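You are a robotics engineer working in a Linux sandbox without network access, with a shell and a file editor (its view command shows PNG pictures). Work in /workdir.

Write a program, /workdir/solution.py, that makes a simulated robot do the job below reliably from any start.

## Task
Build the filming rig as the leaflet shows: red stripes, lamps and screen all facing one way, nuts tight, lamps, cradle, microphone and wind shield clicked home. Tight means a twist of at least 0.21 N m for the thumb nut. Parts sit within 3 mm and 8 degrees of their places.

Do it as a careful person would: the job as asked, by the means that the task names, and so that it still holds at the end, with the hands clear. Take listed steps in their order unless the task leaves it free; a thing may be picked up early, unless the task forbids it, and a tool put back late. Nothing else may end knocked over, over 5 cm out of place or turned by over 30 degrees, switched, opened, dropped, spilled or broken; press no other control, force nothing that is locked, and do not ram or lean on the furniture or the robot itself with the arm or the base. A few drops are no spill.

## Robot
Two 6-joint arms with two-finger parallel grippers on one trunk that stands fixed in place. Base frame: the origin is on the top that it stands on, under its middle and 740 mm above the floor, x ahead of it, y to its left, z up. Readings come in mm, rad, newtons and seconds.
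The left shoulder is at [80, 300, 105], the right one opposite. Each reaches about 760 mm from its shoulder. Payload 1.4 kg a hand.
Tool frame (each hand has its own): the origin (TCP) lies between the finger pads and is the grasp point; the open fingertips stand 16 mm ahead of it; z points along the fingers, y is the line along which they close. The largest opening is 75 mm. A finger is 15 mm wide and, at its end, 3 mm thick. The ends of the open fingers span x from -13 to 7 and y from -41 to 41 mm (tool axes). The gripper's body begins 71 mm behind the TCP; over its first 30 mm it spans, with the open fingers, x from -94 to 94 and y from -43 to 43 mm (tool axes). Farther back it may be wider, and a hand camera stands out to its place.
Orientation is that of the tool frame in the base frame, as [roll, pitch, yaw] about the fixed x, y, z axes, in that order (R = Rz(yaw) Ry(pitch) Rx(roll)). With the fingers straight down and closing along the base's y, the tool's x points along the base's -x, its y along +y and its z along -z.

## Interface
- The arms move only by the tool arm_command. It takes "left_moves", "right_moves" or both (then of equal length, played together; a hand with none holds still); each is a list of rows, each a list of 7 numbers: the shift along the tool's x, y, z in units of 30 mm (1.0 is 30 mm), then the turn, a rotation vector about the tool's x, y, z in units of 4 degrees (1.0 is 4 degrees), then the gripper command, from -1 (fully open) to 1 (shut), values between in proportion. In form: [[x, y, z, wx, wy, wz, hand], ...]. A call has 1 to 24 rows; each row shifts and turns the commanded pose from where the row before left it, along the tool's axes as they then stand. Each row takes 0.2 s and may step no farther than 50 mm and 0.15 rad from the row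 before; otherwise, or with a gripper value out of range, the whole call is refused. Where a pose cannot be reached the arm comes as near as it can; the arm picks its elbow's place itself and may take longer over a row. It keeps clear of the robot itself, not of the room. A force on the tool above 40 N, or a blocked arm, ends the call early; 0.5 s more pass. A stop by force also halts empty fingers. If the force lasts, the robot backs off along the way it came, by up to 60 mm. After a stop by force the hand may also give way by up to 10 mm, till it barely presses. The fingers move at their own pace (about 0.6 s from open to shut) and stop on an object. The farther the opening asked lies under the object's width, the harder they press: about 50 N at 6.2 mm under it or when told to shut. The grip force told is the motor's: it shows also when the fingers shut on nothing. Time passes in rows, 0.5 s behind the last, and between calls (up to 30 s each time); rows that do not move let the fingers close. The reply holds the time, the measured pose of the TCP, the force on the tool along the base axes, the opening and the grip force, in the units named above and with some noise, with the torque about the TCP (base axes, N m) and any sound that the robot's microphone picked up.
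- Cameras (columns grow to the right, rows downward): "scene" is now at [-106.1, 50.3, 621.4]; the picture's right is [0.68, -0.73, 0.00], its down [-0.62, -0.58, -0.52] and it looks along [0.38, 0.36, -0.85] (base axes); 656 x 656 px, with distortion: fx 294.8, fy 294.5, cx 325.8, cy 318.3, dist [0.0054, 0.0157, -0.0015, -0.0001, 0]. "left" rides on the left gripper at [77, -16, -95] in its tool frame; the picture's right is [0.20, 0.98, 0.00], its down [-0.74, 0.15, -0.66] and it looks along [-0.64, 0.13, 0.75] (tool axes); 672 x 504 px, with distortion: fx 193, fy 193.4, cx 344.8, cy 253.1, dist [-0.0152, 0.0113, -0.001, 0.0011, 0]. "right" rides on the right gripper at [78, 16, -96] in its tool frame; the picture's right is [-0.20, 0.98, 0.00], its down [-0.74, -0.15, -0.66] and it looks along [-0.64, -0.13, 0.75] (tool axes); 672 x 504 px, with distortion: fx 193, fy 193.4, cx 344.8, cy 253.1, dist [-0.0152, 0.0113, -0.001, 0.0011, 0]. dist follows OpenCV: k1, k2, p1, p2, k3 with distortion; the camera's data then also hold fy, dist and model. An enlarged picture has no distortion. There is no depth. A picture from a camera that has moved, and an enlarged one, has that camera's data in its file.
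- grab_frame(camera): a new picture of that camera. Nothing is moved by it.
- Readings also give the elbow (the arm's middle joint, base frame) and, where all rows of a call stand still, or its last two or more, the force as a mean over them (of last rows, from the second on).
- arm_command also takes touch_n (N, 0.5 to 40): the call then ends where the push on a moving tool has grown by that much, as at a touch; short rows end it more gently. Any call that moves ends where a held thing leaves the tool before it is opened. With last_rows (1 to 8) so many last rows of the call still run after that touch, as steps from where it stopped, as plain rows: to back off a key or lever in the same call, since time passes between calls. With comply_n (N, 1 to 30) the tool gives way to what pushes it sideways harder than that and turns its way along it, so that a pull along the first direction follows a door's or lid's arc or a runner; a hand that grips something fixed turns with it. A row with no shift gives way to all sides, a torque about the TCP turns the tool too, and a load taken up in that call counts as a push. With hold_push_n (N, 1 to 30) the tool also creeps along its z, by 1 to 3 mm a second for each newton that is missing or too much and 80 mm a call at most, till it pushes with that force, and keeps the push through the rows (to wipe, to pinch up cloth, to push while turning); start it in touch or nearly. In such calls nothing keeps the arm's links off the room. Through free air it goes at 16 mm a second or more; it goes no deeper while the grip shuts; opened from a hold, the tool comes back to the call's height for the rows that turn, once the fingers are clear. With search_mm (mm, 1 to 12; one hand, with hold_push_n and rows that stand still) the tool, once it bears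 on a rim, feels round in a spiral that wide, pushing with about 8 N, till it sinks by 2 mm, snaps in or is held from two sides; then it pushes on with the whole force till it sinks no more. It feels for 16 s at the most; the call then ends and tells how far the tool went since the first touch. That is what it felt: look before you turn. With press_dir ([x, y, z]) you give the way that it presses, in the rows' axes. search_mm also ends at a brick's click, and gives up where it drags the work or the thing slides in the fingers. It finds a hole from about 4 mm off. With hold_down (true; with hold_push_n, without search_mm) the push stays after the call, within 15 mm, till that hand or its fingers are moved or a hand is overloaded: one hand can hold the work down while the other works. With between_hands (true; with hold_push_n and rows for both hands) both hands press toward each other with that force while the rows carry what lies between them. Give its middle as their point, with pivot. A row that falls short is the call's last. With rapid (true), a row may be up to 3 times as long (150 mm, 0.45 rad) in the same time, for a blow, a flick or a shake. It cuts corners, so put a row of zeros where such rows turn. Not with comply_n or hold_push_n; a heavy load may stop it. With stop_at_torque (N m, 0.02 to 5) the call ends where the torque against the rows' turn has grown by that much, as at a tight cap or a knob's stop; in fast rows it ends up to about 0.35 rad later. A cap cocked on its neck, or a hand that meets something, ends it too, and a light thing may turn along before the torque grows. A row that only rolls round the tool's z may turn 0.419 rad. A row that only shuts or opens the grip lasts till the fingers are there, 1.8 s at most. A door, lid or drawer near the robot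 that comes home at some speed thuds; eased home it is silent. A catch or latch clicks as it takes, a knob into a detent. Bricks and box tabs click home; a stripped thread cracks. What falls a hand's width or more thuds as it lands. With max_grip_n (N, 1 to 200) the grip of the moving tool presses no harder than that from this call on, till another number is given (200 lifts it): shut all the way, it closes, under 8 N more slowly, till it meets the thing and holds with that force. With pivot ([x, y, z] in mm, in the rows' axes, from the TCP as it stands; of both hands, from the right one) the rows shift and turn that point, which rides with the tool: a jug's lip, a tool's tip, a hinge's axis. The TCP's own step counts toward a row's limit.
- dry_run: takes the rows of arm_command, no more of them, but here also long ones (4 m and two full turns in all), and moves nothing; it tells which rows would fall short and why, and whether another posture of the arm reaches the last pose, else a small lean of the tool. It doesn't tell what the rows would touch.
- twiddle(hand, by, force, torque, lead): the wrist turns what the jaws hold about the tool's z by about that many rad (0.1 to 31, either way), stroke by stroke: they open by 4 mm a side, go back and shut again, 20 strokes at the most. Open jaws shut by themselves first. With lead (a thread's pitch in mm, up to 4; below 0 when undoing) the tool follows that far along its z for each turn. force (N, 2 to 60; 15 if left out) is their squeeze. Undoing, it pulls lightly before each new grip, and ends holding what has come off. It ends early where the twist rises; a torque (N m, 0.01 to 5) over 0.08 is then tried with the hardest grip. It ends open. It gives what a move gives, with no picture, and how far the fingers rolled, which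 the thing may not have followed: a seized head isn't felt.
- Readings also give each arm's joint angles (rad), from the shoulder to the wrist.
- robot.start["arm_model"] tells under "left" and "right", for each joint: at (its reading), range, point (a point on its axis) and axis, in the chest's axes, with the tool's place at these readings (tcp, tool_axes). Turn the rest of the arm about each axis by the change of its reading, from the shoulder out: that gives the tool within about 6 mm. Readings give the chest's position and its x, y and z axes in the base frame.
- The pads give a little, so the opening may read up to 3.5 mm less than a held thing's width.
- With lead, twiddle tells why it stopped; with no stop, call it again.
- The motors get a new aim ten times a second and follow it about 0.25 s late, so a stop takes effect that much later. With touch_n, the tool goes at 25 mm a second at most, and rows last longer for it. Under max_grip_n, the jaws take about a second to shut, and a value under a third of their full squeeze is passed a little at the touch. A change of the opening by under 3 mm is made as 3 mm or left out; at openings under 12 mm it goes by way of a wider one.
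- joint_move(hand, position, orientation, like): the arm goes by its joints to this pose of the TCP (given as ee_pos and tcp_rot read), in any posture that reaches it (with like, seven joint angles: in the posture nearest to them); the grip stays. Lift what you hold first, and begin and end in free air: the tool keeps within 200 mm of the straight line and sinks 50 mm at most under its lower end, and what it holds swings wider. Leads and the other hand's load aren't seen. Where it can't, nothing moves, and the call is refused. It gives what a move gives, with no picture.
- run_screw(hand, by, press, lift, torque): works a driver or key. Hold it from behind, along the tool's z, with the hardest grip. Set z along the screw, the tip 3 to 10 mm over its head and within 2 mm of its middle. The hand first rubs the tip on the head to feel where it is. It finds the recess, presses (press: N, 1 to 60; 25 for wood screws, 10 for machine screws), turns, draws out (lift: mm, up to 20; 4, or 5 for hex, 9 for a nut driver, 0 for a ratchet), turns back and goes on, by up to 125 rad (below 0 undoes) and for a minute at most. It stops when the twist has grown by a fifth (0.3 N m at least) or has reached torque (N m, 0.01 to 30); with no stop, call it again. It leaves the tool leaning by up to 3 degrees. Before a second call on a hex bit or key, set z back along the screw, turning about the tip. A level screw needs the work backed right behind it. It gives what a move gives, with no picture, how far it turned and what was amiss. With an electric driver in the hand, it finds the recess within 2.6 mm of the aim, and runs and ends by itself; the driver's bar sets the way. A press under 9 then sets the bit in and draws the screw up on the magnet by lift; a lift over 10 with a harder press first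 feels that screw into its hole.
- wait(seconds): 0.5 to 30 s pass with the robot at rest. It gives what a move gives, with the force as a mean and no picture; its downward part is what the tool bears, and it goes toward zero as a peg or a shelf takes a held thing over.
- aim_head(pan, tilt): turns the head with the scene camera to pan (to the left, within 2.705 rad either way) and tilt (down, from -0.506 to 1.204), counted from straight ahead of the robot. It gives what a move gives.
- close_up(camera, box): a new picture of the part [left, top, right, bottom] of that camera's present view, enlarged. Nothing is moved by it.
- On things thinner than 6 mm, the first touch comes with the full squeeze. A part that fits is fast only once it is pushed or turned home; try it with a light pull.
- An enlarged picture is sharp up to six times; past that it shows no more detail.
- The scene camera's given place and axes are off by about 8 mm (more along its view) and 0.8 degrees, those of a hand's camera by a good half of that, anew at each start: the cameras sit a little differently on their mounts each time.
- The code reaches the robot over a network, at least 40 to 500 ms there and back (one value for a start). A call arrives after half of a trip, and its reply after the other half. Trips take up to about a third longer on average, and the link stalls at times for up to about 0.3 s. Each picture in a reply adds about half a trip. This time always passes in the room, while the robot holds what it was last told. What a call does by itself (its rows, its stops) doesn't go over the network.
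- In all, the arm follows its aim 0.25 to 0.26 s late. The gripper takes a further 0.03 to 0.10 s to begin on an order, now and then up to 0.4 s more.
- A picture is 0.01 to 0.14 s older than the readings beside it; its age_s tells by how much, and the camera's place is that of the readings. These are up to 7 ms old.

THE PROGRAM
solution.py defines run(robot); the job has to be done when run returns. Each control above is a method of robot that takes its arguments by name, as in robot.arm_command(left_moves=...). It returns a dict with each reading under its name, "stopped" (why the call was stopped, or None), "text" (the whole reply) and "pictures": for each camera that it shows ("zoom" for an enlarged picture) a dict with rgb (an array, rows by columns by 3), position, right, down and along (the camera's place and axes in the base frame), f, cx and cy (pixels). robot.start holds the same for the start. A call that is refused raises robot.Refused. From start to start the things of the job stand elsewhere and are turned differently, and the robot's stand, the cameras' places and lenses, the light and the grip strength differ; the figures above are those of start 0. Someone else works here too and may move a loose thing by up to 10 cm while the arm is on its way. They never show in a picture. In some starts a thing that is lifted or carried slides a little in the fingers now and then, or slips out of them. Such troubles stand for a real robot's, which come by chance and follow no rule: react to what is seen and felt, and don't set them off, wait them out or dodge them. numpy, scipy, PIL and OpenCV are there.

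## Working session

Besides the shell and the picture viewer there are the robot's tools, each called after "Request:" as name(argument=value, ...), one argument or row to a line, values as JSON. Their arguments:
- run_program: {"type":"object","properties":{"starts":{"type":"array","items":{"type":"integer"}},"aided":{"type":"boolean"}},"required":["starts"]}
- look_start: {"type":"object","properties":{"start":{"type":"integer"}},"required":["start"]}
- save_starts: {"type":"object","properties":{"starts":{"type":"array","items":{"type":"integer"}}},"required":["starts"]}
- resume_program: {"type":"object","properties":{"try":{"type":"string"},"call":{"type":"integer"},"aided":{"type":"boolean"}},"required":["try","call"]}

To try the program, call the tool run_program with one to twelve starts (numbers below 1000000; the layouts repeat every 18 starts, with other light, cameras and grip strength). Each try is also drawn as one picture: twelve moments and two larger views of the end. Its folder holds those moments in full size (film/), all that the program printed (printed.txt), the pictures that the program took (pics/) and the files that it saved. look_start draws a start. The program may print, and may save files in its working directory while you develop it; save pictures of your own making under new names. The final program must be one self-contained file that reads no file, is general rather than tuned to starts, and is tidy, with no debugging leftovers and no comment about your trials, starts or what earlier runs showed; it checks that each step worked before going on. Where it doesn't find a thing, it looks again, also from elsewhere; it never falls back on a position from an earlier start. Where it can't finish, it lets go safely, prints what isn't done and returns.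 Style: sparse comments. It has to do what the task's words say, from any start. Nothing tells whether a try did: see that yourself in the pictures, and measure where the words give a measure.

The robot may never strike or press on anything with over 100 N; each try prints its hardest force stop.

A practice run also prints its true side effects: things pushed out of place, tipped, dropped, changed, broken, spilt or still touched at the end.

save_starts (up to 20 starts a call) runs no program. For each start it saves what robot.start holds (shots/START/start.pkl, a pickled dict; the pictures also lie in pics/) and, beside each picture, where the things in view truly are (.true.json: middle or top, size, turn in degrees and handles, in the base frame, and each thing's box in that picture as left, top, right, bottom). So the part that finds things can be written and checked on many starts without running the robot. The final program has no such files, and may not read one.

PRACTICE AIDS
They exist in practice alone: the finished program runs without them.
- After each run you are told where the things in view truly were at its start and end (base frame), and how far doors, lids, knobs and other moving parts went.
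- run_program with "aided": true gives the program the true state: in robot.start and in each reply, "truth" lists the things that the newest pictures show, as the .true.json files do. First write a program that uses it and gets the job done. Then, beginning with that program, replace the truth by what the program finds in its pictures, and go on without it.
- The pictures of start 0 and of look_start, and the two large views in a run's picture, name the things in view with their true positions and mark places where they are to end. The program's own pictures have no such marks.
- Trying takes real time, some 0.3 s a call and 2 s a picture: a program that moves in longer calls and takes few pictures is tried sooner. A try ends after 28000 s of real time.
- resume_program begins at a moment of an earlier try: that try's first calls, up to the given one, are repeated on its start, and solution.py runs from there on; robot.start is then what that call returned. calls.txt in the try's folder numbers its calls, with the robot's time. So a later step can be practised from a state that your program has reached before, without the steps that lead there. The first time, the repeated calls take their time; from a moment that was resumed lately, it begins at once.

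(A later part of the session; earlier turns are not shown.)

Request:
run_program(
  starts=[3],
  aided=true,
)

```text
start 3: the program ran to its end; ended at 3 s after 7 calls; force stops 0; side effects: none; picture: runs/003_start3/film.png
truly, at the start (base frame, mm): rig base middle [240.0, 400.0, 61.0], turned 90.0 degrees; cross bar middle [406.0, 391.0, 7.0], turned 74.0 degrees; spacer tube middle [248.0, 705.0, 44.0], turned 76.0 degrees; battery pack middle [203.0, 108.0, 31.0], turned 92.0 degrees; warm filter middle [253.0, 110.0, 35.0], turned 92.0 degrees; spacer tube middle [264.0, 765.0, 44.0], turned 76.0 degrees; battery pack middle [200.0, 204.0, 31.0], turned 92.0 degrees; warm filter middle [250.0, 206.0, 35.0], turned 92.0 degrees; smartphone middle [137.0, 734.0, 40.0], turned 76.0 degrees; shutter remote middle [345.0, 73.0, 9.0], turned 92.0 degrees; thumb nut middle [384.0, 620.0, 8.0], turned 124.0 degrees; video lamp middle [139.0, 107.0, 44.0], turned 92.0 degrees; thumb nut middle [341.0, 686.0, 8.0], turned 119.0 degrees; video lamp middle [136.0, 203.0, 44.0], turned 92.0 degrees; phone cradle middle [190.0, 720.0, 45.0], turned 76.0 degrees; stick microphone middle [233.0, 645.0, 49.0], turned 76.0 degrees
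truly, at the end (base frame, mm): rig base middle [240.0, 400.0, 61.0], turned 90.0 degrees; cross bar middle [406.0, 391.0, 7.0], turned 74.0 degrees; spacer tube middle [248.0, 705.0, 44.0], turned 76.0 degrees; battery pack middle [203.0, 108.0, 31.0], turned 92.0 degrees; warm filter middle [253.0, 110.0, 35.0], turned 92.0 degrees; spacer tube middle [264.0, 765.0, 44.0], turned 76.0 degrees; battery pack middle [200.0, 204.0, 31.0], turned 92.0 degrees; warm filter middle [250.0, 206.0, 35.0], turned 92.0 degrees; smartphone middle [137.0, 734.0, 40.0], turned 76.0 degrees; shutter remote middle [345.0, 73.0, 9.0], turned 92.0 degrees; thumb nut middle [384.0, 620.0, 8.0], turned 124.0 degrees; video lamp middle [139.0, 107.0, 44.0], turned 92.0 degrees; thumb nut middle [341.0, 686.0, 8.0], turned 119.0 degrees; video lamp middle [136.0, 203.0, 44.0], turned 92.0 degrees; phone cradle middle [190.0, 720.0, 45.0], turned 76.0 degrees; stick microphone middle [233.0, 645.0, 49.0], turned 76.0 degrees
refused it found no way there; nothing moved
refused it found no way there; nothing moved
taken
dict_keys(['stopped', 'text', 'taken', 'truth', 'pictures'])
1.36 times; it has an f, cx and cy of its own
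{'position': array([320.7, 281. , 214.4]), 'right': array([-0.2027,  0.9793, -0.0039]), 'down': array([0.7503, 0.1578, 0.6419]), 'along': array([ 0.6291,  0.1272, -0.7668]), 'f': 261.8, 'cx': 330.7, 'cy': 339.3, 'age_s': 0.034} (506, 672, 3)
time_s: 2.2
left_ee_pos: [397.7, 296.0, 117.0]
left_tcp_rot: [-3.133, -0.017, 3.141]
left_force: [-0.4, -0.4, -0.3]
left_torque: [0.03, -0.01, 0.04]
left_finger_gap: 75.1
left_grasp_force: 0.0
left_joint angles: [0.007, 0.449, 0.0, 1.311, 1.401, 1.562, 0.007]
left_elbow: [194.0, 298.9, 343.1]
right_ee_pos: [396.0, -296.8, 124.0]
right_tcp_rot: [3.138, -0.026, 3.141]
right_force: [0.1, 0.0, -0.6]
right_torque: [-0.03, -0.01, 0.03]
right_finger_gap: 75.1
right_grasp_force: 0.0
right_joint angles: [0.007, 0.452, 0.0, 1.279, 1.438, 1.567, 0.007]
right_elbow: [194.8, -299.1, 342.8]
chest position: [0.1, 0.1, 104.9]
chest axes: [[1.0, 0.0, 0.0], [0.0, 1.0, 0.0], [0.0, 0.0, 1.0]]
head pan, tilt: [1.4, 0.801] dict_keys([])
(656, 656, 3)
```

```bash
cd /workdir; cat > kin.py <<'E'
import numpy as np, pickle
from scipy.spatial.transform import Rotation as Rot
def rv(v): return Rot.from_rotvec(v).as_matrix()
def Rz(a): return rv([0,0,np.radians(a)])
def Ry(a): return rv([0,np.radians(a),0])
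def Rx(a): return rv([np.radians(a),0,0])
DOWN=np.diag([-1.,1,-1])
class Kin:
    def __init__(s,m,chest=(0,0,105)):
        k=[0,1,3,4,5,6]
        s.at=np.array(m['at'])[k]; s.rng=np.array(m['range'])[k]
        s.pt=np.array(m['point'])[k]+chest; s.ax=np.array(m['axis'])[k]; s.ax/=np.linalg.norm(s.ax,axis=1)[:,None]
        s.p0=np.array(m['tcp'])+chest; s.R0=Rot.from_matrix(np.array(m['tool_axes']).T).as_matrix()
    def fk(s,q):
        R=np.eye(3);t=np.zeros(3);P=[];A=[]
        for i in range(6):
            P.append(R@s.pt[i]+t);A.append(R@s.ax[i])
            Ri=rv(s.ax[i]*(q[i]-s.at[i]))
            t=t+R@(s.pt[i]-Ri@s.pt[i]);R=R@Ri
        p=R@s.p0+t
        P=np.array(P);A=np.array(A)
        J=np.vstack([np.cross(A,p-P).T,A.T])
        return p,R@s.R0,J,P
    def ik(s,p,R,q=None,lim=True):
        q=np.array(s.at if q is None else q,float)
        for it in range(100):
            pp,RR,J,_=s.fk(q)
            e=np.r_[p-pp,200*Rot.from_matrix(R@RR.T).as_rotvec()]
            J=J.copy();J[3:]*=200
            if np.linalg.norm(e)<0.01:break
            d=np.linalg.solve(J.T@J+25*np.eye(6),J.T@e)
            d*=min(1,0.3/np.abs(d).max())
            q=q+d
        m=np.minimum(q-s.rng[:,0],s.rng[:,1]-q)
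        return q,np.linalg.norm(e),m
def load(n=0,side='left'):
    d=pickle.load(open(f'/workdir/shots/{n}/start.pkl','rb'))
    return Kin(d['arm_model'][side])
if __name__=='__main__':
    K=load()
    np.set_printoptions(precision=2,suppress=True,linewidth=150)
    for tilt in [0,10,20,30,45,60]:
        print('tilt',tilt)
        for r in [80,120,160,200,250,300,350,400,450,500]:
            zs=[]
            for z in range(0,450,5):
                q,e,m=K.ik(np.array([60+r,300,z]),Ry(-tilt)@DOWN)
                if e<.1 and m.min()>0: zs.append(z)
            print('  r',r,(zs[0],zs[-1]) if zs else None,end='')
        print()
E
python3 kin.py
```

```text
tilt 0
  r 80 (0, 135)  r 120 (0, 155)  r 160 (0, 170)  r 200 (0, 175)  r 250 (0, 175)  r 300 (0, 165)  r 350 (0, 145)  r 400 (0, 110)  r 450 (0, 50)  r 500 None
tilt 10
  r 80 (0, 150)  r 120 (0, 180)  r 160 (0, 200)  r 200 (0, 210)  r 250 (0, 215)  r 300 (0, 210)  r 350 (0, 195)  r 400 (0, 170)  r 450 (0, 125)  r 500 (0, 45)
tilt 20
  r 80 (0, 170)  r 120 (0, 210)  r 160 (0, 230)  r 200 (0, 245)  r 250 (0, 255)  r 300 (0, 255)  r 350 (0, 250)  r 400 (0, 225)  r 450 (0, 190)  r 500 (0, 135)
tilt 30
  r 80 (0, 200)  r 120 (0, 240)  r 160 (0, 270)  r 200 (0, 290)  r 250 (0, 300)  r 300 (0, 305)  r 350 (0, 295)  r 400 (0, 280)  r 450 (0, 250)  r 500 (0, 200)
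tilt 45
  r 80 (85, 265)  r 120 (30, 310)  r 160 (0, 340)  r 200 (0, 360)  r 250 (0, 370)  r 300 (0, 375)  r 350 (0, 370)  r 400 (0, 355)  r 450 (0, 330)  r 500 (0, 290)
tilt 60
  r 80 (170, 350)  r 120 (135, 390)  r 160 (85, 415)  r 200 (35, 435)  r 250 (20, 445)  r 300 (0, 445)  r 350 (0, 440)  r 400 (0, 425)  r 450 (0, 400)  r 500 (0, 370)
```

```bash
cd /workdir; cat > solution.py <<'E'
import numpy as np, cv2
from scipy.spatial.transform import Rotation as Rot
def run(robot):
    def jm(pos,yaw,pitch=0):
        R=Rot.from_euler('z',yaw,degrees=True)*Rot.from_euler('y',-pitch,degrees=True)*Rot.from_euler('xyz',[np.pi,0,np.pi])
        try:
            r=robot.joint_move(hand='left',position=list(pos),orientation=list(R.as_euler('xyz')))
            print(pos,R.as_euler('xyz'));print(r['text'][:330])
        except robot.Refused as e: print('refused',e)
    jm([350,350,250],0,30)
    jm([250,550,250],60,30)
    R=Rot.from_euler('z',60,degrees=True)*Rot.from_euler('y',-30,degrees=True)*Rot.from_euler('z',110,degrees=True)*Rot.from_euler('xyz',[np.pi,0,np.pi])
    r=robot.joint_move(hand='left',position=[170,560,240],orientation=list(R.as_euler('xyz')));print(r['text'][:330])
    r=robot.grab_frame(camera='left'); print(r['text']); print(r.keys())
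    for box in [[0,0,336,252],[336,0,672,252],[168,0,504,252],[168,126,504,378]]:
        r=robot.close_up(camera='left',box=box); print(r['text'])
E
```

```text
(no output)
```

Request:
run_program(
  starts=[3],
  aided=true,
)

```text
start 3: the program ran to its end; ended at 5 s after 8 calls; force stops 0; side effects: none; picture: runs/004_start3/film.png
truly, at the start (base frame, mm): rig base middle [240.0, 400.0, 61.0], turned 90.0 degrees; cross bar middle [406.0, 391.0, 7.0], turned 74.0 degrees; spacer tube middle [248.0, 705.0, 44.0], turned 76.0 degrees; battery pack middle [203.0, 108.0, 31.0], turned 92.0 degrees; warm filter middle [253.0, 110.0, 35.0], turned 92.0 degrees; spacer tube middle [264.0, 765.0, 44.0], turned 76.0 degrees; battery pack middle [200.0, 204.0, 31.0], turned 92.0 degrees; warm filter middle [250.0, 206.0, 35.0], turned 92.0 degrees; smartphone middle [137.0, 734.0, 40.0], turned 76.0 degrees; shutter remote middle [345.0, 73.0, 9.0], turned 92.0 degrees; thumb nut middle [384.0, 620.0, 8.0], turned 124.0 degrees; video lamp middle [139.0, 107.0, 44.0], turned 92.0 degrees; thumb nut middle [341.0, 686.0, 8.0], turned 119.0 degrees; video lamp middle [136.0, 203.0, 44.0], turned 92.0 degrees; phone cradle middle [190.0, 720.0, 45.0], turned 76.0 degrees; stick microphone middle [233.0, 645.0, 49.0], turned 76.0 degrees
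truly, at the end (base frame, mm): rig base middle [240.0, 400.0, 61.0], turned 90.0 degrees; cross bar middle [406.0, 391.0, 7.0], turned 74.0 degrees; spacer tube middle [248.0, 705.0, 44.0], turned 76.0 degrees; battery pack middle [203.0, 108.0, 31.0], turned 92.0 degrees; warm filter middle [253.0, 110.0, 35.0], turned 92.0 degrees; spacer tube middle [264.0, 765.0, 44.0], turned 76.0 degrees; battery pack middle [200.0, 204.0, 31.0], turned 92.0 degrees; warm filter middle [250.0, 206.0, 35.0], turned 92.0 degrees; smartphone middle [137.0, 734.0, 40.0], turned 76.0 degrees; shutter remote middle [345.0, 73.0, 9.0], turned 92.0 degrees; thumb nut middle [384.0, 620.0, 8.0], turned 124.0 degrees; video lamp middle [139.0, 107.0, 44.0], turned 92.0 degrees; thumb nut middle [341.0, 686.0, 8.0], turned 119.0 degrees; video lamp middle [136.0, 203.0, 44.0], turned 92.0 degrees; phone cradle middle [190.0, 720.0, 45.0], turned 76.0 degrees; stick microphone middle [233.0, 645.0, 49.0], turned 76.0 degrees
[350, 350, 250] [3.14159265 0.52359878 3.14159265]
time_s: 1.2
left_ee_pos: [349.0, 350.2, 253.9]
left_tcp_rot: [3.136, 0.536, 3.138]
left_force: [-1.9, -0.8, -1.9]
left_torque: [0.02, -0.1, 0.03]
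left_finger_gap: 75.1
left_grasp_force: 0.1
left_joint angles: [-0.202, -0.129, 0.0, 1.459, 1.283, 1.471, -0.176]
left_elbow: [46.0, 297.0, 367.0]
right_ee_pos: [396.0, -296.8, 124.0]

[250, 550, 250] [-3.14159265  0.52359878 -2.0943951 ]
time_s: 2.5
left_ee_pos: [249.9, 548.6, 249.8]
left_tcp_rot: [-3.14, 0.525, -2.098]
left_force: [-0.5, -1.4, -1.0]
left_torque: [-0.01, 0.03, -0.03]
left_finger_gap: 75.1
left_grasp_force: 0.1
left_joint angles: [-0.899, -0.058, 0.0, 1.412, 1.267, 1.641, 0.126]
left_elbow: [63.0, 303.9, 368.9]
right_ee_pos: [396.1, -296.7, 124.0
time_s: 3.8
left_ee_pos: [169.4, 560.9, 240.1]
left_tcp_rot: [-2.647, -0.167, -0.215]
left_force: [0.5, 0.9, 1.2]
left_torque: [-0.01, 0.07, -0.03]
left_finger_gap: 75.1
left_grasp_force: 0.0
left_joint angles: [-1.438, -0.349, 0.0, 1.798, 1.206, 1.384, 1.578]
left_elbow: [50.8, 230.0, 352.9]
right_ee_pos: [396.1, -296.8, 124.0]
taken
dict_keys(['stopped', 'text', 'taken', 'truth', 'pictures'])
2.03 times; it has an f, cx and cy of its own
2.03 times; it has an f, cx and cy of its own
1.99 times; it has an f, cx and cy of its own
1.99 times; it has an f, cx and cy of its own
```

```bash
cd /workdir; ls -R runs/004_start3 | head -60; cat runs/004_start3/calls.txt
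```

```text
runs/004_start3:
calls.txt
film
film.png
pics
printed.txt
solution.py

runs/004_start3/film:
00_0s.png
01_0s.png
02_0s.png
03_0s.png
04_0s.png
05_0s.png
06_5s.png
07_5s.png
08_5s.png
09_5s.png
10_5s.png
11_5s.png

runs/004_start3/pics:
000_left.json
000_left.png
000_right.json
000_right.png
000_scene.json
000_scene.png
004_left.json
004_left.png
005_zoom.json
005_zoom.png
006_zoom.json
006_zoom.png
007_zoom.json
007_zoom.png
008_zoom.json
008_zoom.png
1 1.2 s joint_move
2 2.5 s joint_move
3 3.8 s joint_move
4 3.9 s grab_frame
5 4.1 s close_up
6 4.3 s close_up
7 4.5 s close_up
8 4.7 s close_up
```

View /workdir/runs/004_start3/film.png

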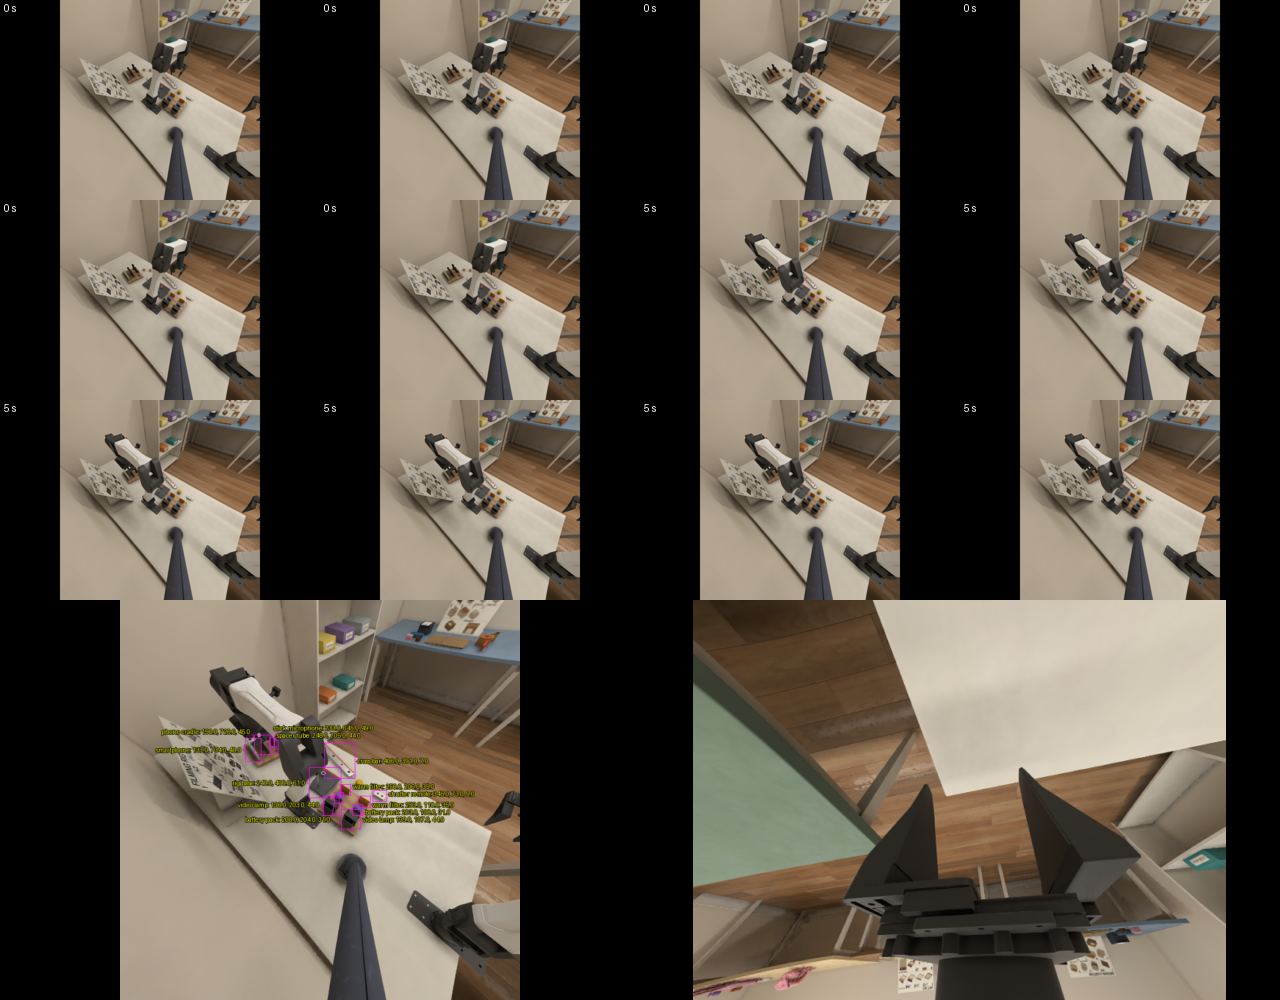

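View /workdir/runs/004_start3/pics/004_left.png

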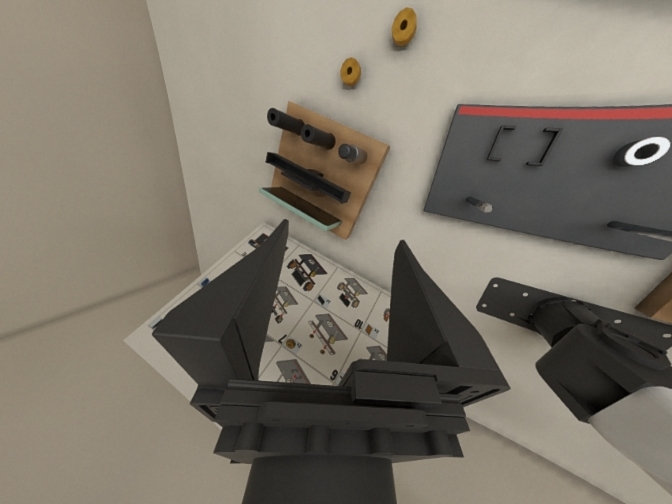

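```bash
cd /workdir; cat > t1.py <<'E'
from kin import *
np.set_printoptions(precision=2,suppress=True,linewidth=150)
K=load()
for p in ([150,600,220],[130,600,240],[120,620,230]):
  z=np.array([-40,630,130.])-p; z/=np.linalg.norm(z)
  for roll in range(-180,180,30):
    x=np.array([0,0,-1.]);x-=z*(x@z);x/=np.linalg.norm(x)
    R=np.c_[x,np.cross(z,x),z]@Rz(roll)
    q,e,m=K.ik(np.array(p),R,[-0.9,-0.05,1.4,1.2,1.6,0.1])
    if m.min()>0:print(p,roll,q,round(e,2),m.min().round(2),list(Rot.from_matrix(R).as_euler('xyz').round(3)))
E
python3 t1.py
```

```text
(no output)
```

```bash
cd /workdir; cat > t1.py <<'E'
from kin import *
np.set_printoptions(precision=2,suppress=True,linewidth=150)
K=load()
rng=np.random.default_rng(0)
best=[]
for i in range(60000):
    q=rng.uniform(K.rng[:,0]+.05,K.rng[:,1]-.05); q[0]=rng.uniform(-1.6,-.5); q[1]=rng.uniform(-.5,.8)
    p,R,J,P=K.fk(q)
    c=p+R@[77,-16,-95]
    if p[2]<190 or c[2]<190 or p[0]<90 or P[3:,2].min()<200: continue
    d=np.array([-40,630,130.])-c; D=np.linalg.norm(d); d/=D
    if D<200 or D>330: continue
    s=d@(R@np.array([-.15,0.03,1]))/1.012+d@np.array([-.85,0.15,-.5])
    best.append((s,q,p,R,c,D))
best.sort(key=lambda x:-x[0])
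for s,q,p,R,c,D in best[:6]: print(round(s,3),q,p,c,D,Rot.from_matrix(R).as_euler('xyz').round(3))
E
python3 t1.py
```

```text
1.913 [-0.91  0.12  1.99  1.41  2.77 -1.87] [ 92.27 617.58 199.7 ] [168.98 617.25 296.26] 267.35431098168885 [-2.07 -0.8   1.42]
1.883 [-0.98  0.14  1.7   1.03  2.54 -0.67] [109.18 646.77 209.06] [107.46 539.65 270.15] 222.59995967409515 [ 2.18 -0.29 -2.54]
1.882 [-1.07 -0.45  2.03  0.86  2.54  1.37] [ 93.07 595.31 238.16] [204.34 542.71 230.26] 278.1631909726267 [-2.29  0.84  0.08]
1.876 [-1.11 -0.43  2.01  0.88  2.45  1.39] [ 96.12 598.   229.26] [207.28 544.61 230.78] 280.35203582354455 [-2.35  0.78  0.03]
1.875 [-1.11 -0.12  1.54  1.37  2.27  0.7 ] [102.93 575.81 244.61] [174.52 476.48 259.44] 293.8362206835231 [ 2.82  0.71 -1.32]
1.873 [-0.9   0.29  1.53  1.38  2.73 -0.65] [124.08 641.1  243.06] [139.51 542.98 316.16] 272.8611267490522 [ 2.09 -0.64 -2.56]
```

```bash
cd /workdir; cat > solution.py <<'E'
import numpy as np, cv2
from scipy.spatial.transform import Rotation as Rot
def run(robot):
    r=robot.joint_move(hand='left',position=[93.07,595.31,238.16],orientation=[-2.29,0.84,0.08],like=[-1.07,-0.45,0,2.03,0.86,2.54,1.37]);print(r['text'][:330])
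    r=robot.grab_frame(camera='left'); print(r['text']); print(r.keys())
    for box in [[150,0,500,262]]:
        r=robot.close_up(camera='left',box=box); print(r['text'])
E
```

```text
(no output)
```

Request:
resume_program(
  try="004_start3",
  call=3,
  aided=true,
)

```text
start 3: the program ran to its end; ended at 5 s after 3 calls; force stops 0; side effects: none; picture: runs/005_start3/film.png
truly, at the start (base frame, mm): rig base middle [240.0, 400.0, 61.0], turned 90.0 degrees; cross bar middle [406.0, 391.0, 7.0], turned 74.0 degrees; spacer tube middle [248.0, 705.0, 44.0], turned 76.0 degrees; battery pack middle [203.0, 108.0, 31.0], turned 92.0 degrees; warm filter middle [253.0, 110.0, 35.0], turned 92.0 degrees; spacer tube middle [264.0, 765.0, 44.0], turned 76.0 degrees; battery pack middle [200.0, 204.0, 31.0], turned 92.0 degrees; warm filter middle [250.0, 206.0, 35.0], turned 92.0 degrees; smartphone middle [137.0, 734.0, 40.0], turned 76.0 degrees; shutter remote middle [345.0, 73.0, 9.0], turned 92.0 degrees; thumb nut middle [384.0, 620.0, 8.0], turned 124.0 degrees; video lamp middle [139.0, 107.0, 44.0], turned 92.0 degrees; thumb nut middle [341.0, 686.0, 8.0], turned 119.0 degrees; video lamp middle [136.0, 203.0, 44.0], turned 92.0 degrees; phone cradle middle [190.0, 720.0, 45.0], turned 76.0 degrees; stick microphone middle [233.0, 645.0, 49.0], turned 76.0 degrees
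truly, at the end (base frame, mm): rig base middle [240.0, 400.0, 61.0], turned 90.0 degrees; cross bar middle [406.0, 391.0, 7.0], turned 74.0 degrees; spacer tube middle [248.0, 705.0, 44.0], turned 76.0 degrees; battery pack middle [203.0, 108.0, 31.0], turned 92.0 degrees; warm filter middle [253.0, 110.0, 35.0], turned 92.0 degrees; spacer tube middle [264.0, 765.0, 44.0], turned 76.0 degrees; battery pack middle [200.0, 204.0, 31.0], turned 92.0 degrees; warm filter middle [250.0, 206.0, 35.0], turned 92.0 degrees; smartphone middle [137.0, 734.0, 40.0], turned 76.0 degrees; shutter remote middle [345.0, 73.0, 9.0], turned 92.0 degrees; video lamp middle [139.0, 107.0, 44.0], turned 92.0 degrees; video lamp middle [136.0, 203.0, 44.0], turned 92.0 degrees; phone cradle middle [190.0, 720.0, 45.0], turned 76.0 degrees; wind shield middle [333.0, 181.0, 20.0], turned 84.0 degrees; leaflet middle [-67.0, 676.0, 133.0], turned 79.0 degrees; phone holder middle [195.0, 719.0, 10.0], turned 76.0 degrees
time_s: 5.0
left_ee_pos: [93.2, 595.9, 237.7]
left_tcp_rot: [-2.304, 0.836, 0.072]
left_force: [-0.1, -0.2, 0.1]
left_torque: [-0.02, 0.0, -0.03]
left_finger_gap: 75.1
left_grasp_force: 0.1
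left_joint angles: [-1.077, -0.436, 0.0, 2.014, 0.887, 2.527, 1.386]
left_elbow: [17.0, 218.9, 343.9]
right_ee_pos: [396.0, -296.9, 124.0]
r
taken
dict_keys(['stopped', 'text', 'taken', 'truth', 'pictures'])
1.91 times; it has an f, cx and cy of its own
```

```bash
cd /workdir; ls runs/005_start3/pics; cat runs/005_start3/calls.txt
```

```text
006_left.json
006_left.png
007_zoom.json
007_zoom.png
1 1.2 s joint_move
2 2.5 s joint_move
3 3.8 s joint_move
4 5.0 s joint_move
5 5.2 s grab_frame
6 5.3 s close_up
```

View /workdir/runs/005_start3/pics/005_left.png

```text
The path /workdir/runs/005_start3/pics/005_left.png does not exist. Please provide a valid path.
```

View /workdir/runs/005_start3/pics/006_left.png

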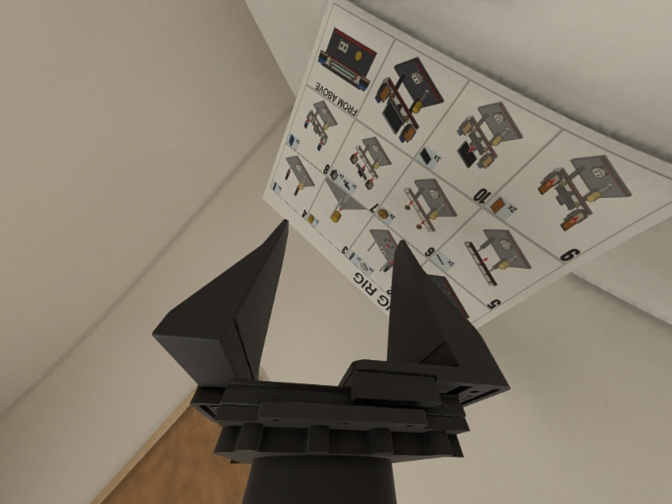

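```bash
cd /workdir; cat > solution.py <<'E'
import numpy as np, cv2, pickle
from scipy.spatial.transform import Rotation as Rot
def run(robot):
    def tiles(tag,boxes):
        out=[robot.grab_frame(camera='left')]
        for b in boxes: out.append(robot.close_up(camera='left',box=b))
        pickle.dump(out,open(tag+'.pkl','wb'))
    tiles('A',[[x,y,x+168,y+126] for x in (250,400) for y in (0,110,200)]+[[504,120,672,246]])
    R=Rot.from_euler('z',0)*Rot.from_euler('y',25,degrees=True)*Rot.from_euler('xyz',[-2.29,0.84,0.08])
    r=robot.joint_move(hand='left',position=[60,610,330],orientation=list(R.as_euler('xyz')),like=[-1.07,-0.45,0,2.03,0.86,2.54,1.37]);print(r['text'][:330])
    tiles('B',[[x,y,x+168,y+126] for x in (250,400) for y in (0,110)])
    pickle.dump(robot.start,open('S.pkl','wb'))
    print([t for t in r.get('truth',[]) ])
E
```

```text
(no output)
```

Request:
resume_program(
  try="005_start3",
  call=4,
  aided=true,
)

```text
start 3: the program ran to its end; ended at 9 s after 14 calls; force stops 0; side effects: none; picture: runs/006_start3/film.png
truly, at the start (base frame, mm): rig base middle [240.0, 400.0, 61.0], turned 90.0 degrees; cross bar middle [406.0, 391.0, 7.0], turned 74.0 degrees; spacer tube middle [248.0, 705.0, 44.0], turned 76.0 degrees; battery pack middle [203.0, 108.0, 31.0], turned 92.0 degrees; warm filter middle [253.0, 110.0, 35.0], turned 92.0 degrees; spacer tube middle [264.0, 765.0, 44.0], turned 76.0 degrees; battery pack middle [200.0, 204.0, 31.0], turned 92.0 degrees; warm filter middle [250.0, 206.0, 35.0], turned 92.0 degrees; smartphone middle [137.0, 734.0, 40.0], turned 76.0 degrees; shutter remote middle [345.0, 73.0, 9.0], turned 92.0 degrees; thumb nut middle [384.0, 620.0, 8.0], turned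 124.0 degrees; video lamp middle [139.0, 107.0, 44.0], turned 92.0 degrees; thumb nut middle [341.0, 686.0, 8.0], turned 119.0 degrees; video lamp middle [136.0, 203.0, 44.0], turned 92.0 degrees; phone cradle middle [190.0, 720.0, 45.0], turned 76.0 degrees; stick microphone middle [233.0, 645.0, 49.0], turned 76.0 degrees
truly, at the end (base frame, mm): rig base middle [240.0, 400.0, 61.0], turned 90.0 degrees; cross bar middle [406.0, 391.0, 7.0], turned 74.0 degrees; spacer tube middle [248.0, 705.0, 44.0], turned 76.0 degrees; battery pack middle [203.0, 108.0, 31.0], turned 92.0 degrees; warm filter middle [253.0, 110.0, 35.0], turned 92.0 degrees; spacer tube middle [264.0, 765.0, 44.0], turned 76.0 degrees; battery pack middle [200.0, 204.0, 31.0], turned 92.0 degrees; warm filter middle [250.0, 206.0, 35.0], turned 92.0 degrees; smartphone middle [137.0, 734.0, 40.0], turned 76.0 degrees; shutter remote middle [345.0, 73.0, 9.0], turned 92.0 degrees; video lamp middle [139.0, 107.0, 44.0], turned 92.0 degrees; video lamp middle [136.0, 203.0, 44.0], turned 92.0 degrees; phone cradle middle [190.0, 720.0, 45.0], turned 76.0 degrees; wind shield middle [333.0, 181.0, 20.0], turned 84.0 degrees; leaflet middle [-67.0, 676.0, 133.0], turned 79.0 degrees; phone holder middle [195.0, 719.0, 10.0], turned 76.0 degrees
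7.6
left_ee_pos: [61.5, 609.8, 328.5]
left_tcp_rot: [-2.189, 1.272, 0.164]
left_force: [-2.5, -0.8, -3.0]
left_torque: [0.02, -0.1, -0.06]
left_finger_gap: 75.1
left_grasp_force: 0.0
left_joint angles: [-1.077, -0.415, 0.0, 1.869, 0.623, 2.784, 0.724]
left_elbow: [18.9, 224.0, 347.1]
right_ee_pos: [396.0, -296.8, 124.0]

[{'name': 'rig base', 'centre': [240.0, 400.0, 61.0], 'size': [260.0, 140.0, 122.0], 'yaw': 90.0, 'tilt': 0, 'foot_top_z': [0.0, 122.0]}, {'name': 'cross bar', 'centre': [406.0, 391.0, 7.0], 'size': [320.0, 36.0, 14.0], 'yaw': 74.0, 'tilt': 0, 'foot_top_z': [0.0, 14.0]}, {'name': 'spacer tube', 'centre': [248.0, 705.0, 44.0], 'size': [22.0, 22.0, 80.0], 'yaw': 76.0, 'tilt': 0, 'foot_top_z': [4.0, 84.0]}, {'name': 'battery pack', 'centre': [203.0, 108.0, 31.0], 'size': [36.0, 12.0, 54.0], 'yaw': 92.0, 'tilt': 0, 'foot_top_z': [4.0, 58.0]}, {'name': 'warm filter', 'centre': [253.0, 110.0, 35.0], 'size': [46.0, 4.0, 62.0], 'yaw': 92.0, 'tilt': 0, 'foot_top_z': [4.0, 66.0]}, {'name': 'spacer tube', 'centre': [264.0, 765.0, 44.0], 'size': [22.0, 22.0, 80.0], 'yaw': 76.0, 'tilt': 0, 'foot_top_z': [4.0, 84.0]}, {'name': 'battery pack', 'centre': [200.0, 204.0, 31.0], 'size': [36.0, 12.0, 54.0], 'yaw': 92.0, 'tilt': 0, 'foot_top_z': [4.0, 58.0]}, {'name': 'warm filter', 'centre': [250.0, 206.0, 35.0], 'size': [46.0, 4.0, 62.0], 'yaw': 92.0, 'tilt': 0, 'foot_top_z': [4.0, 66.0]}, {'name': 'smartphone', 'centre': [137.0, 734.0, 40.0], 'size': [147.0, 9.0, 71.0], 'yaw': 76.0, 'tilt': 0, 'foot_top_z': [4.0, 75.0]}, {'name': 'shutter remote', 'centre': [345.0, 73.0, 9.0], 'size': [50.0, 30.0, 18.0], 'yaw': 92.0, 'tilt': 0, 'foot_top_z': [0.0, 18.0]}, {'name': 'thumb nut', 'centre': [384.0, 620.0, 8.0], 'size': [30.0, 30.0, 15.0], 'yaw': 124.0, 'tilt': 0, 'foot_top_z':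 [0.0, 15.0]}, {'name': 'video lamp', 'centre': [139.0, 107.0, 44.0], 'size': [54.0, 44.0, 72.0], 'yaw': 92.0, 'tilt': 0, 'foot_top_z': [8.0, 80.0]}, {'name': 'thumb nut', 'centre': [341.0, 686.0, 8.0], 'size': [30.0, 30.0, 15.0], 'yaw': 119.0, 'tilt': 0, 'foot_top_z': [0.0, 15.0]}, {'name': 'video lamp', 'centre': [136.0, 203.0, 44.0], 'size': [54.0, 44.0, 72.0], 'yaw': 92.0, 'tilt': 0, 'foot_top_z': [8.0, 80.0]}, {'name': 'phone cradle', 'centre': [190.0, 720.0, 45.0], 'size': [156.0, 20.0, 74.0], 'yaw': 76.0, 'tilt': 0, 'foot_top_z': [8.0, 82.0]}, {'name': 'stick microphone', 'centre': [233.0, 645.0, 49.0], 'size': [22.0, 22.0, 81.0], 'yaw': 76.0, 'tilt': 0, 'foot_top_z': [8.0, 89.0]}]
```

```bash
cd /workdir; ls runs/006_start3 runs/006_start3/pics; ls; cat > t2.py <<'E'
import pickle,cv2,numpy as np,glob
def f(n): 
    return pickle.load(open((glob.glob(n)+glob.glob('runs/006_start3/'+n)+glob.glob('runs/006_start3/*/'+n))[0],'rb'))
for tag in 'AB':
    L=f(tag+'.pkl')
    p0=L[0]['pictures']['left']
    # virtual camera, upright, facing leaflet plane
    n=np.array([np.cos(np.radians(-11))*np.cos(np.radians(30)),np.sin(np.radians(-11))*np.cos(np.radians(30)),np.sin(np.radians(30))])
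    rt=np.array([np.cos(np.radians(79)),np.sin(np.radians(79)),0]);dn=np.cross(-n,rt)
    c=np.array([-67,676,133.])+n*15
    s=4.
    u,v=np.meshgrid(np.arange(-250,250,1/s),np.arange(-190,190,1/s))
    X=c+u[...,None]*rt+v[...,None]*dn
    out=np.zeros(u.shape+(3,),np.uint8)
    for r in L[1:]:
        p=r['pictures']['zoom']
        d=X-p['position'];z=d@p['along']
        mx=(d@p['right']/z*p['f']+p['cx']).astype('f4');my=(d@p['down']/z*p['f']+p['cy']).astype('f4')
        im=cv2.remap(p['rgb'],mx,my,cv2.INTER_CUBIC)
        ok=(mx>0)&(my>0)&(mx<p['rgb'].shape[1]-1)&(my<p['rgb'].shape[0]-1)&(z>0)
        out[ok]=im[ok]
    cv2.imwrite(f'pics/leaf{tag}.png',np.clip(out[:,:,::-1]*1.5,0,255).astype('u1'))
E
python3 t2.py
```

```text
runs/006_start3:
A.pkl
B.pkl
S.pkl
calls.txt
film
film.png
pics
printed.txt
solution.py

runs/006_start3/pics:
006_left.json
006_left.png
007_zoom.json
007_zoom.png
008_zoom.json
008_zoom.png
009_zoom.json
009_zoom.png
010_zoom.json
010_zoom.png
011_zoom.json
011_zoom.png
012_zoom.json
012_zoom.png
013_zoom.json
013_zoom.png
015_left.json
015_left.png
016_zoom.json
016_zoom.png
017_zoom.json
017_zoom.png
018_zoom.json
018_zoom.png
019_zoom.json
019_zoom.png
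kin.py
lay.py
pics
runs
shots
solution.py
start0
t1.py
```

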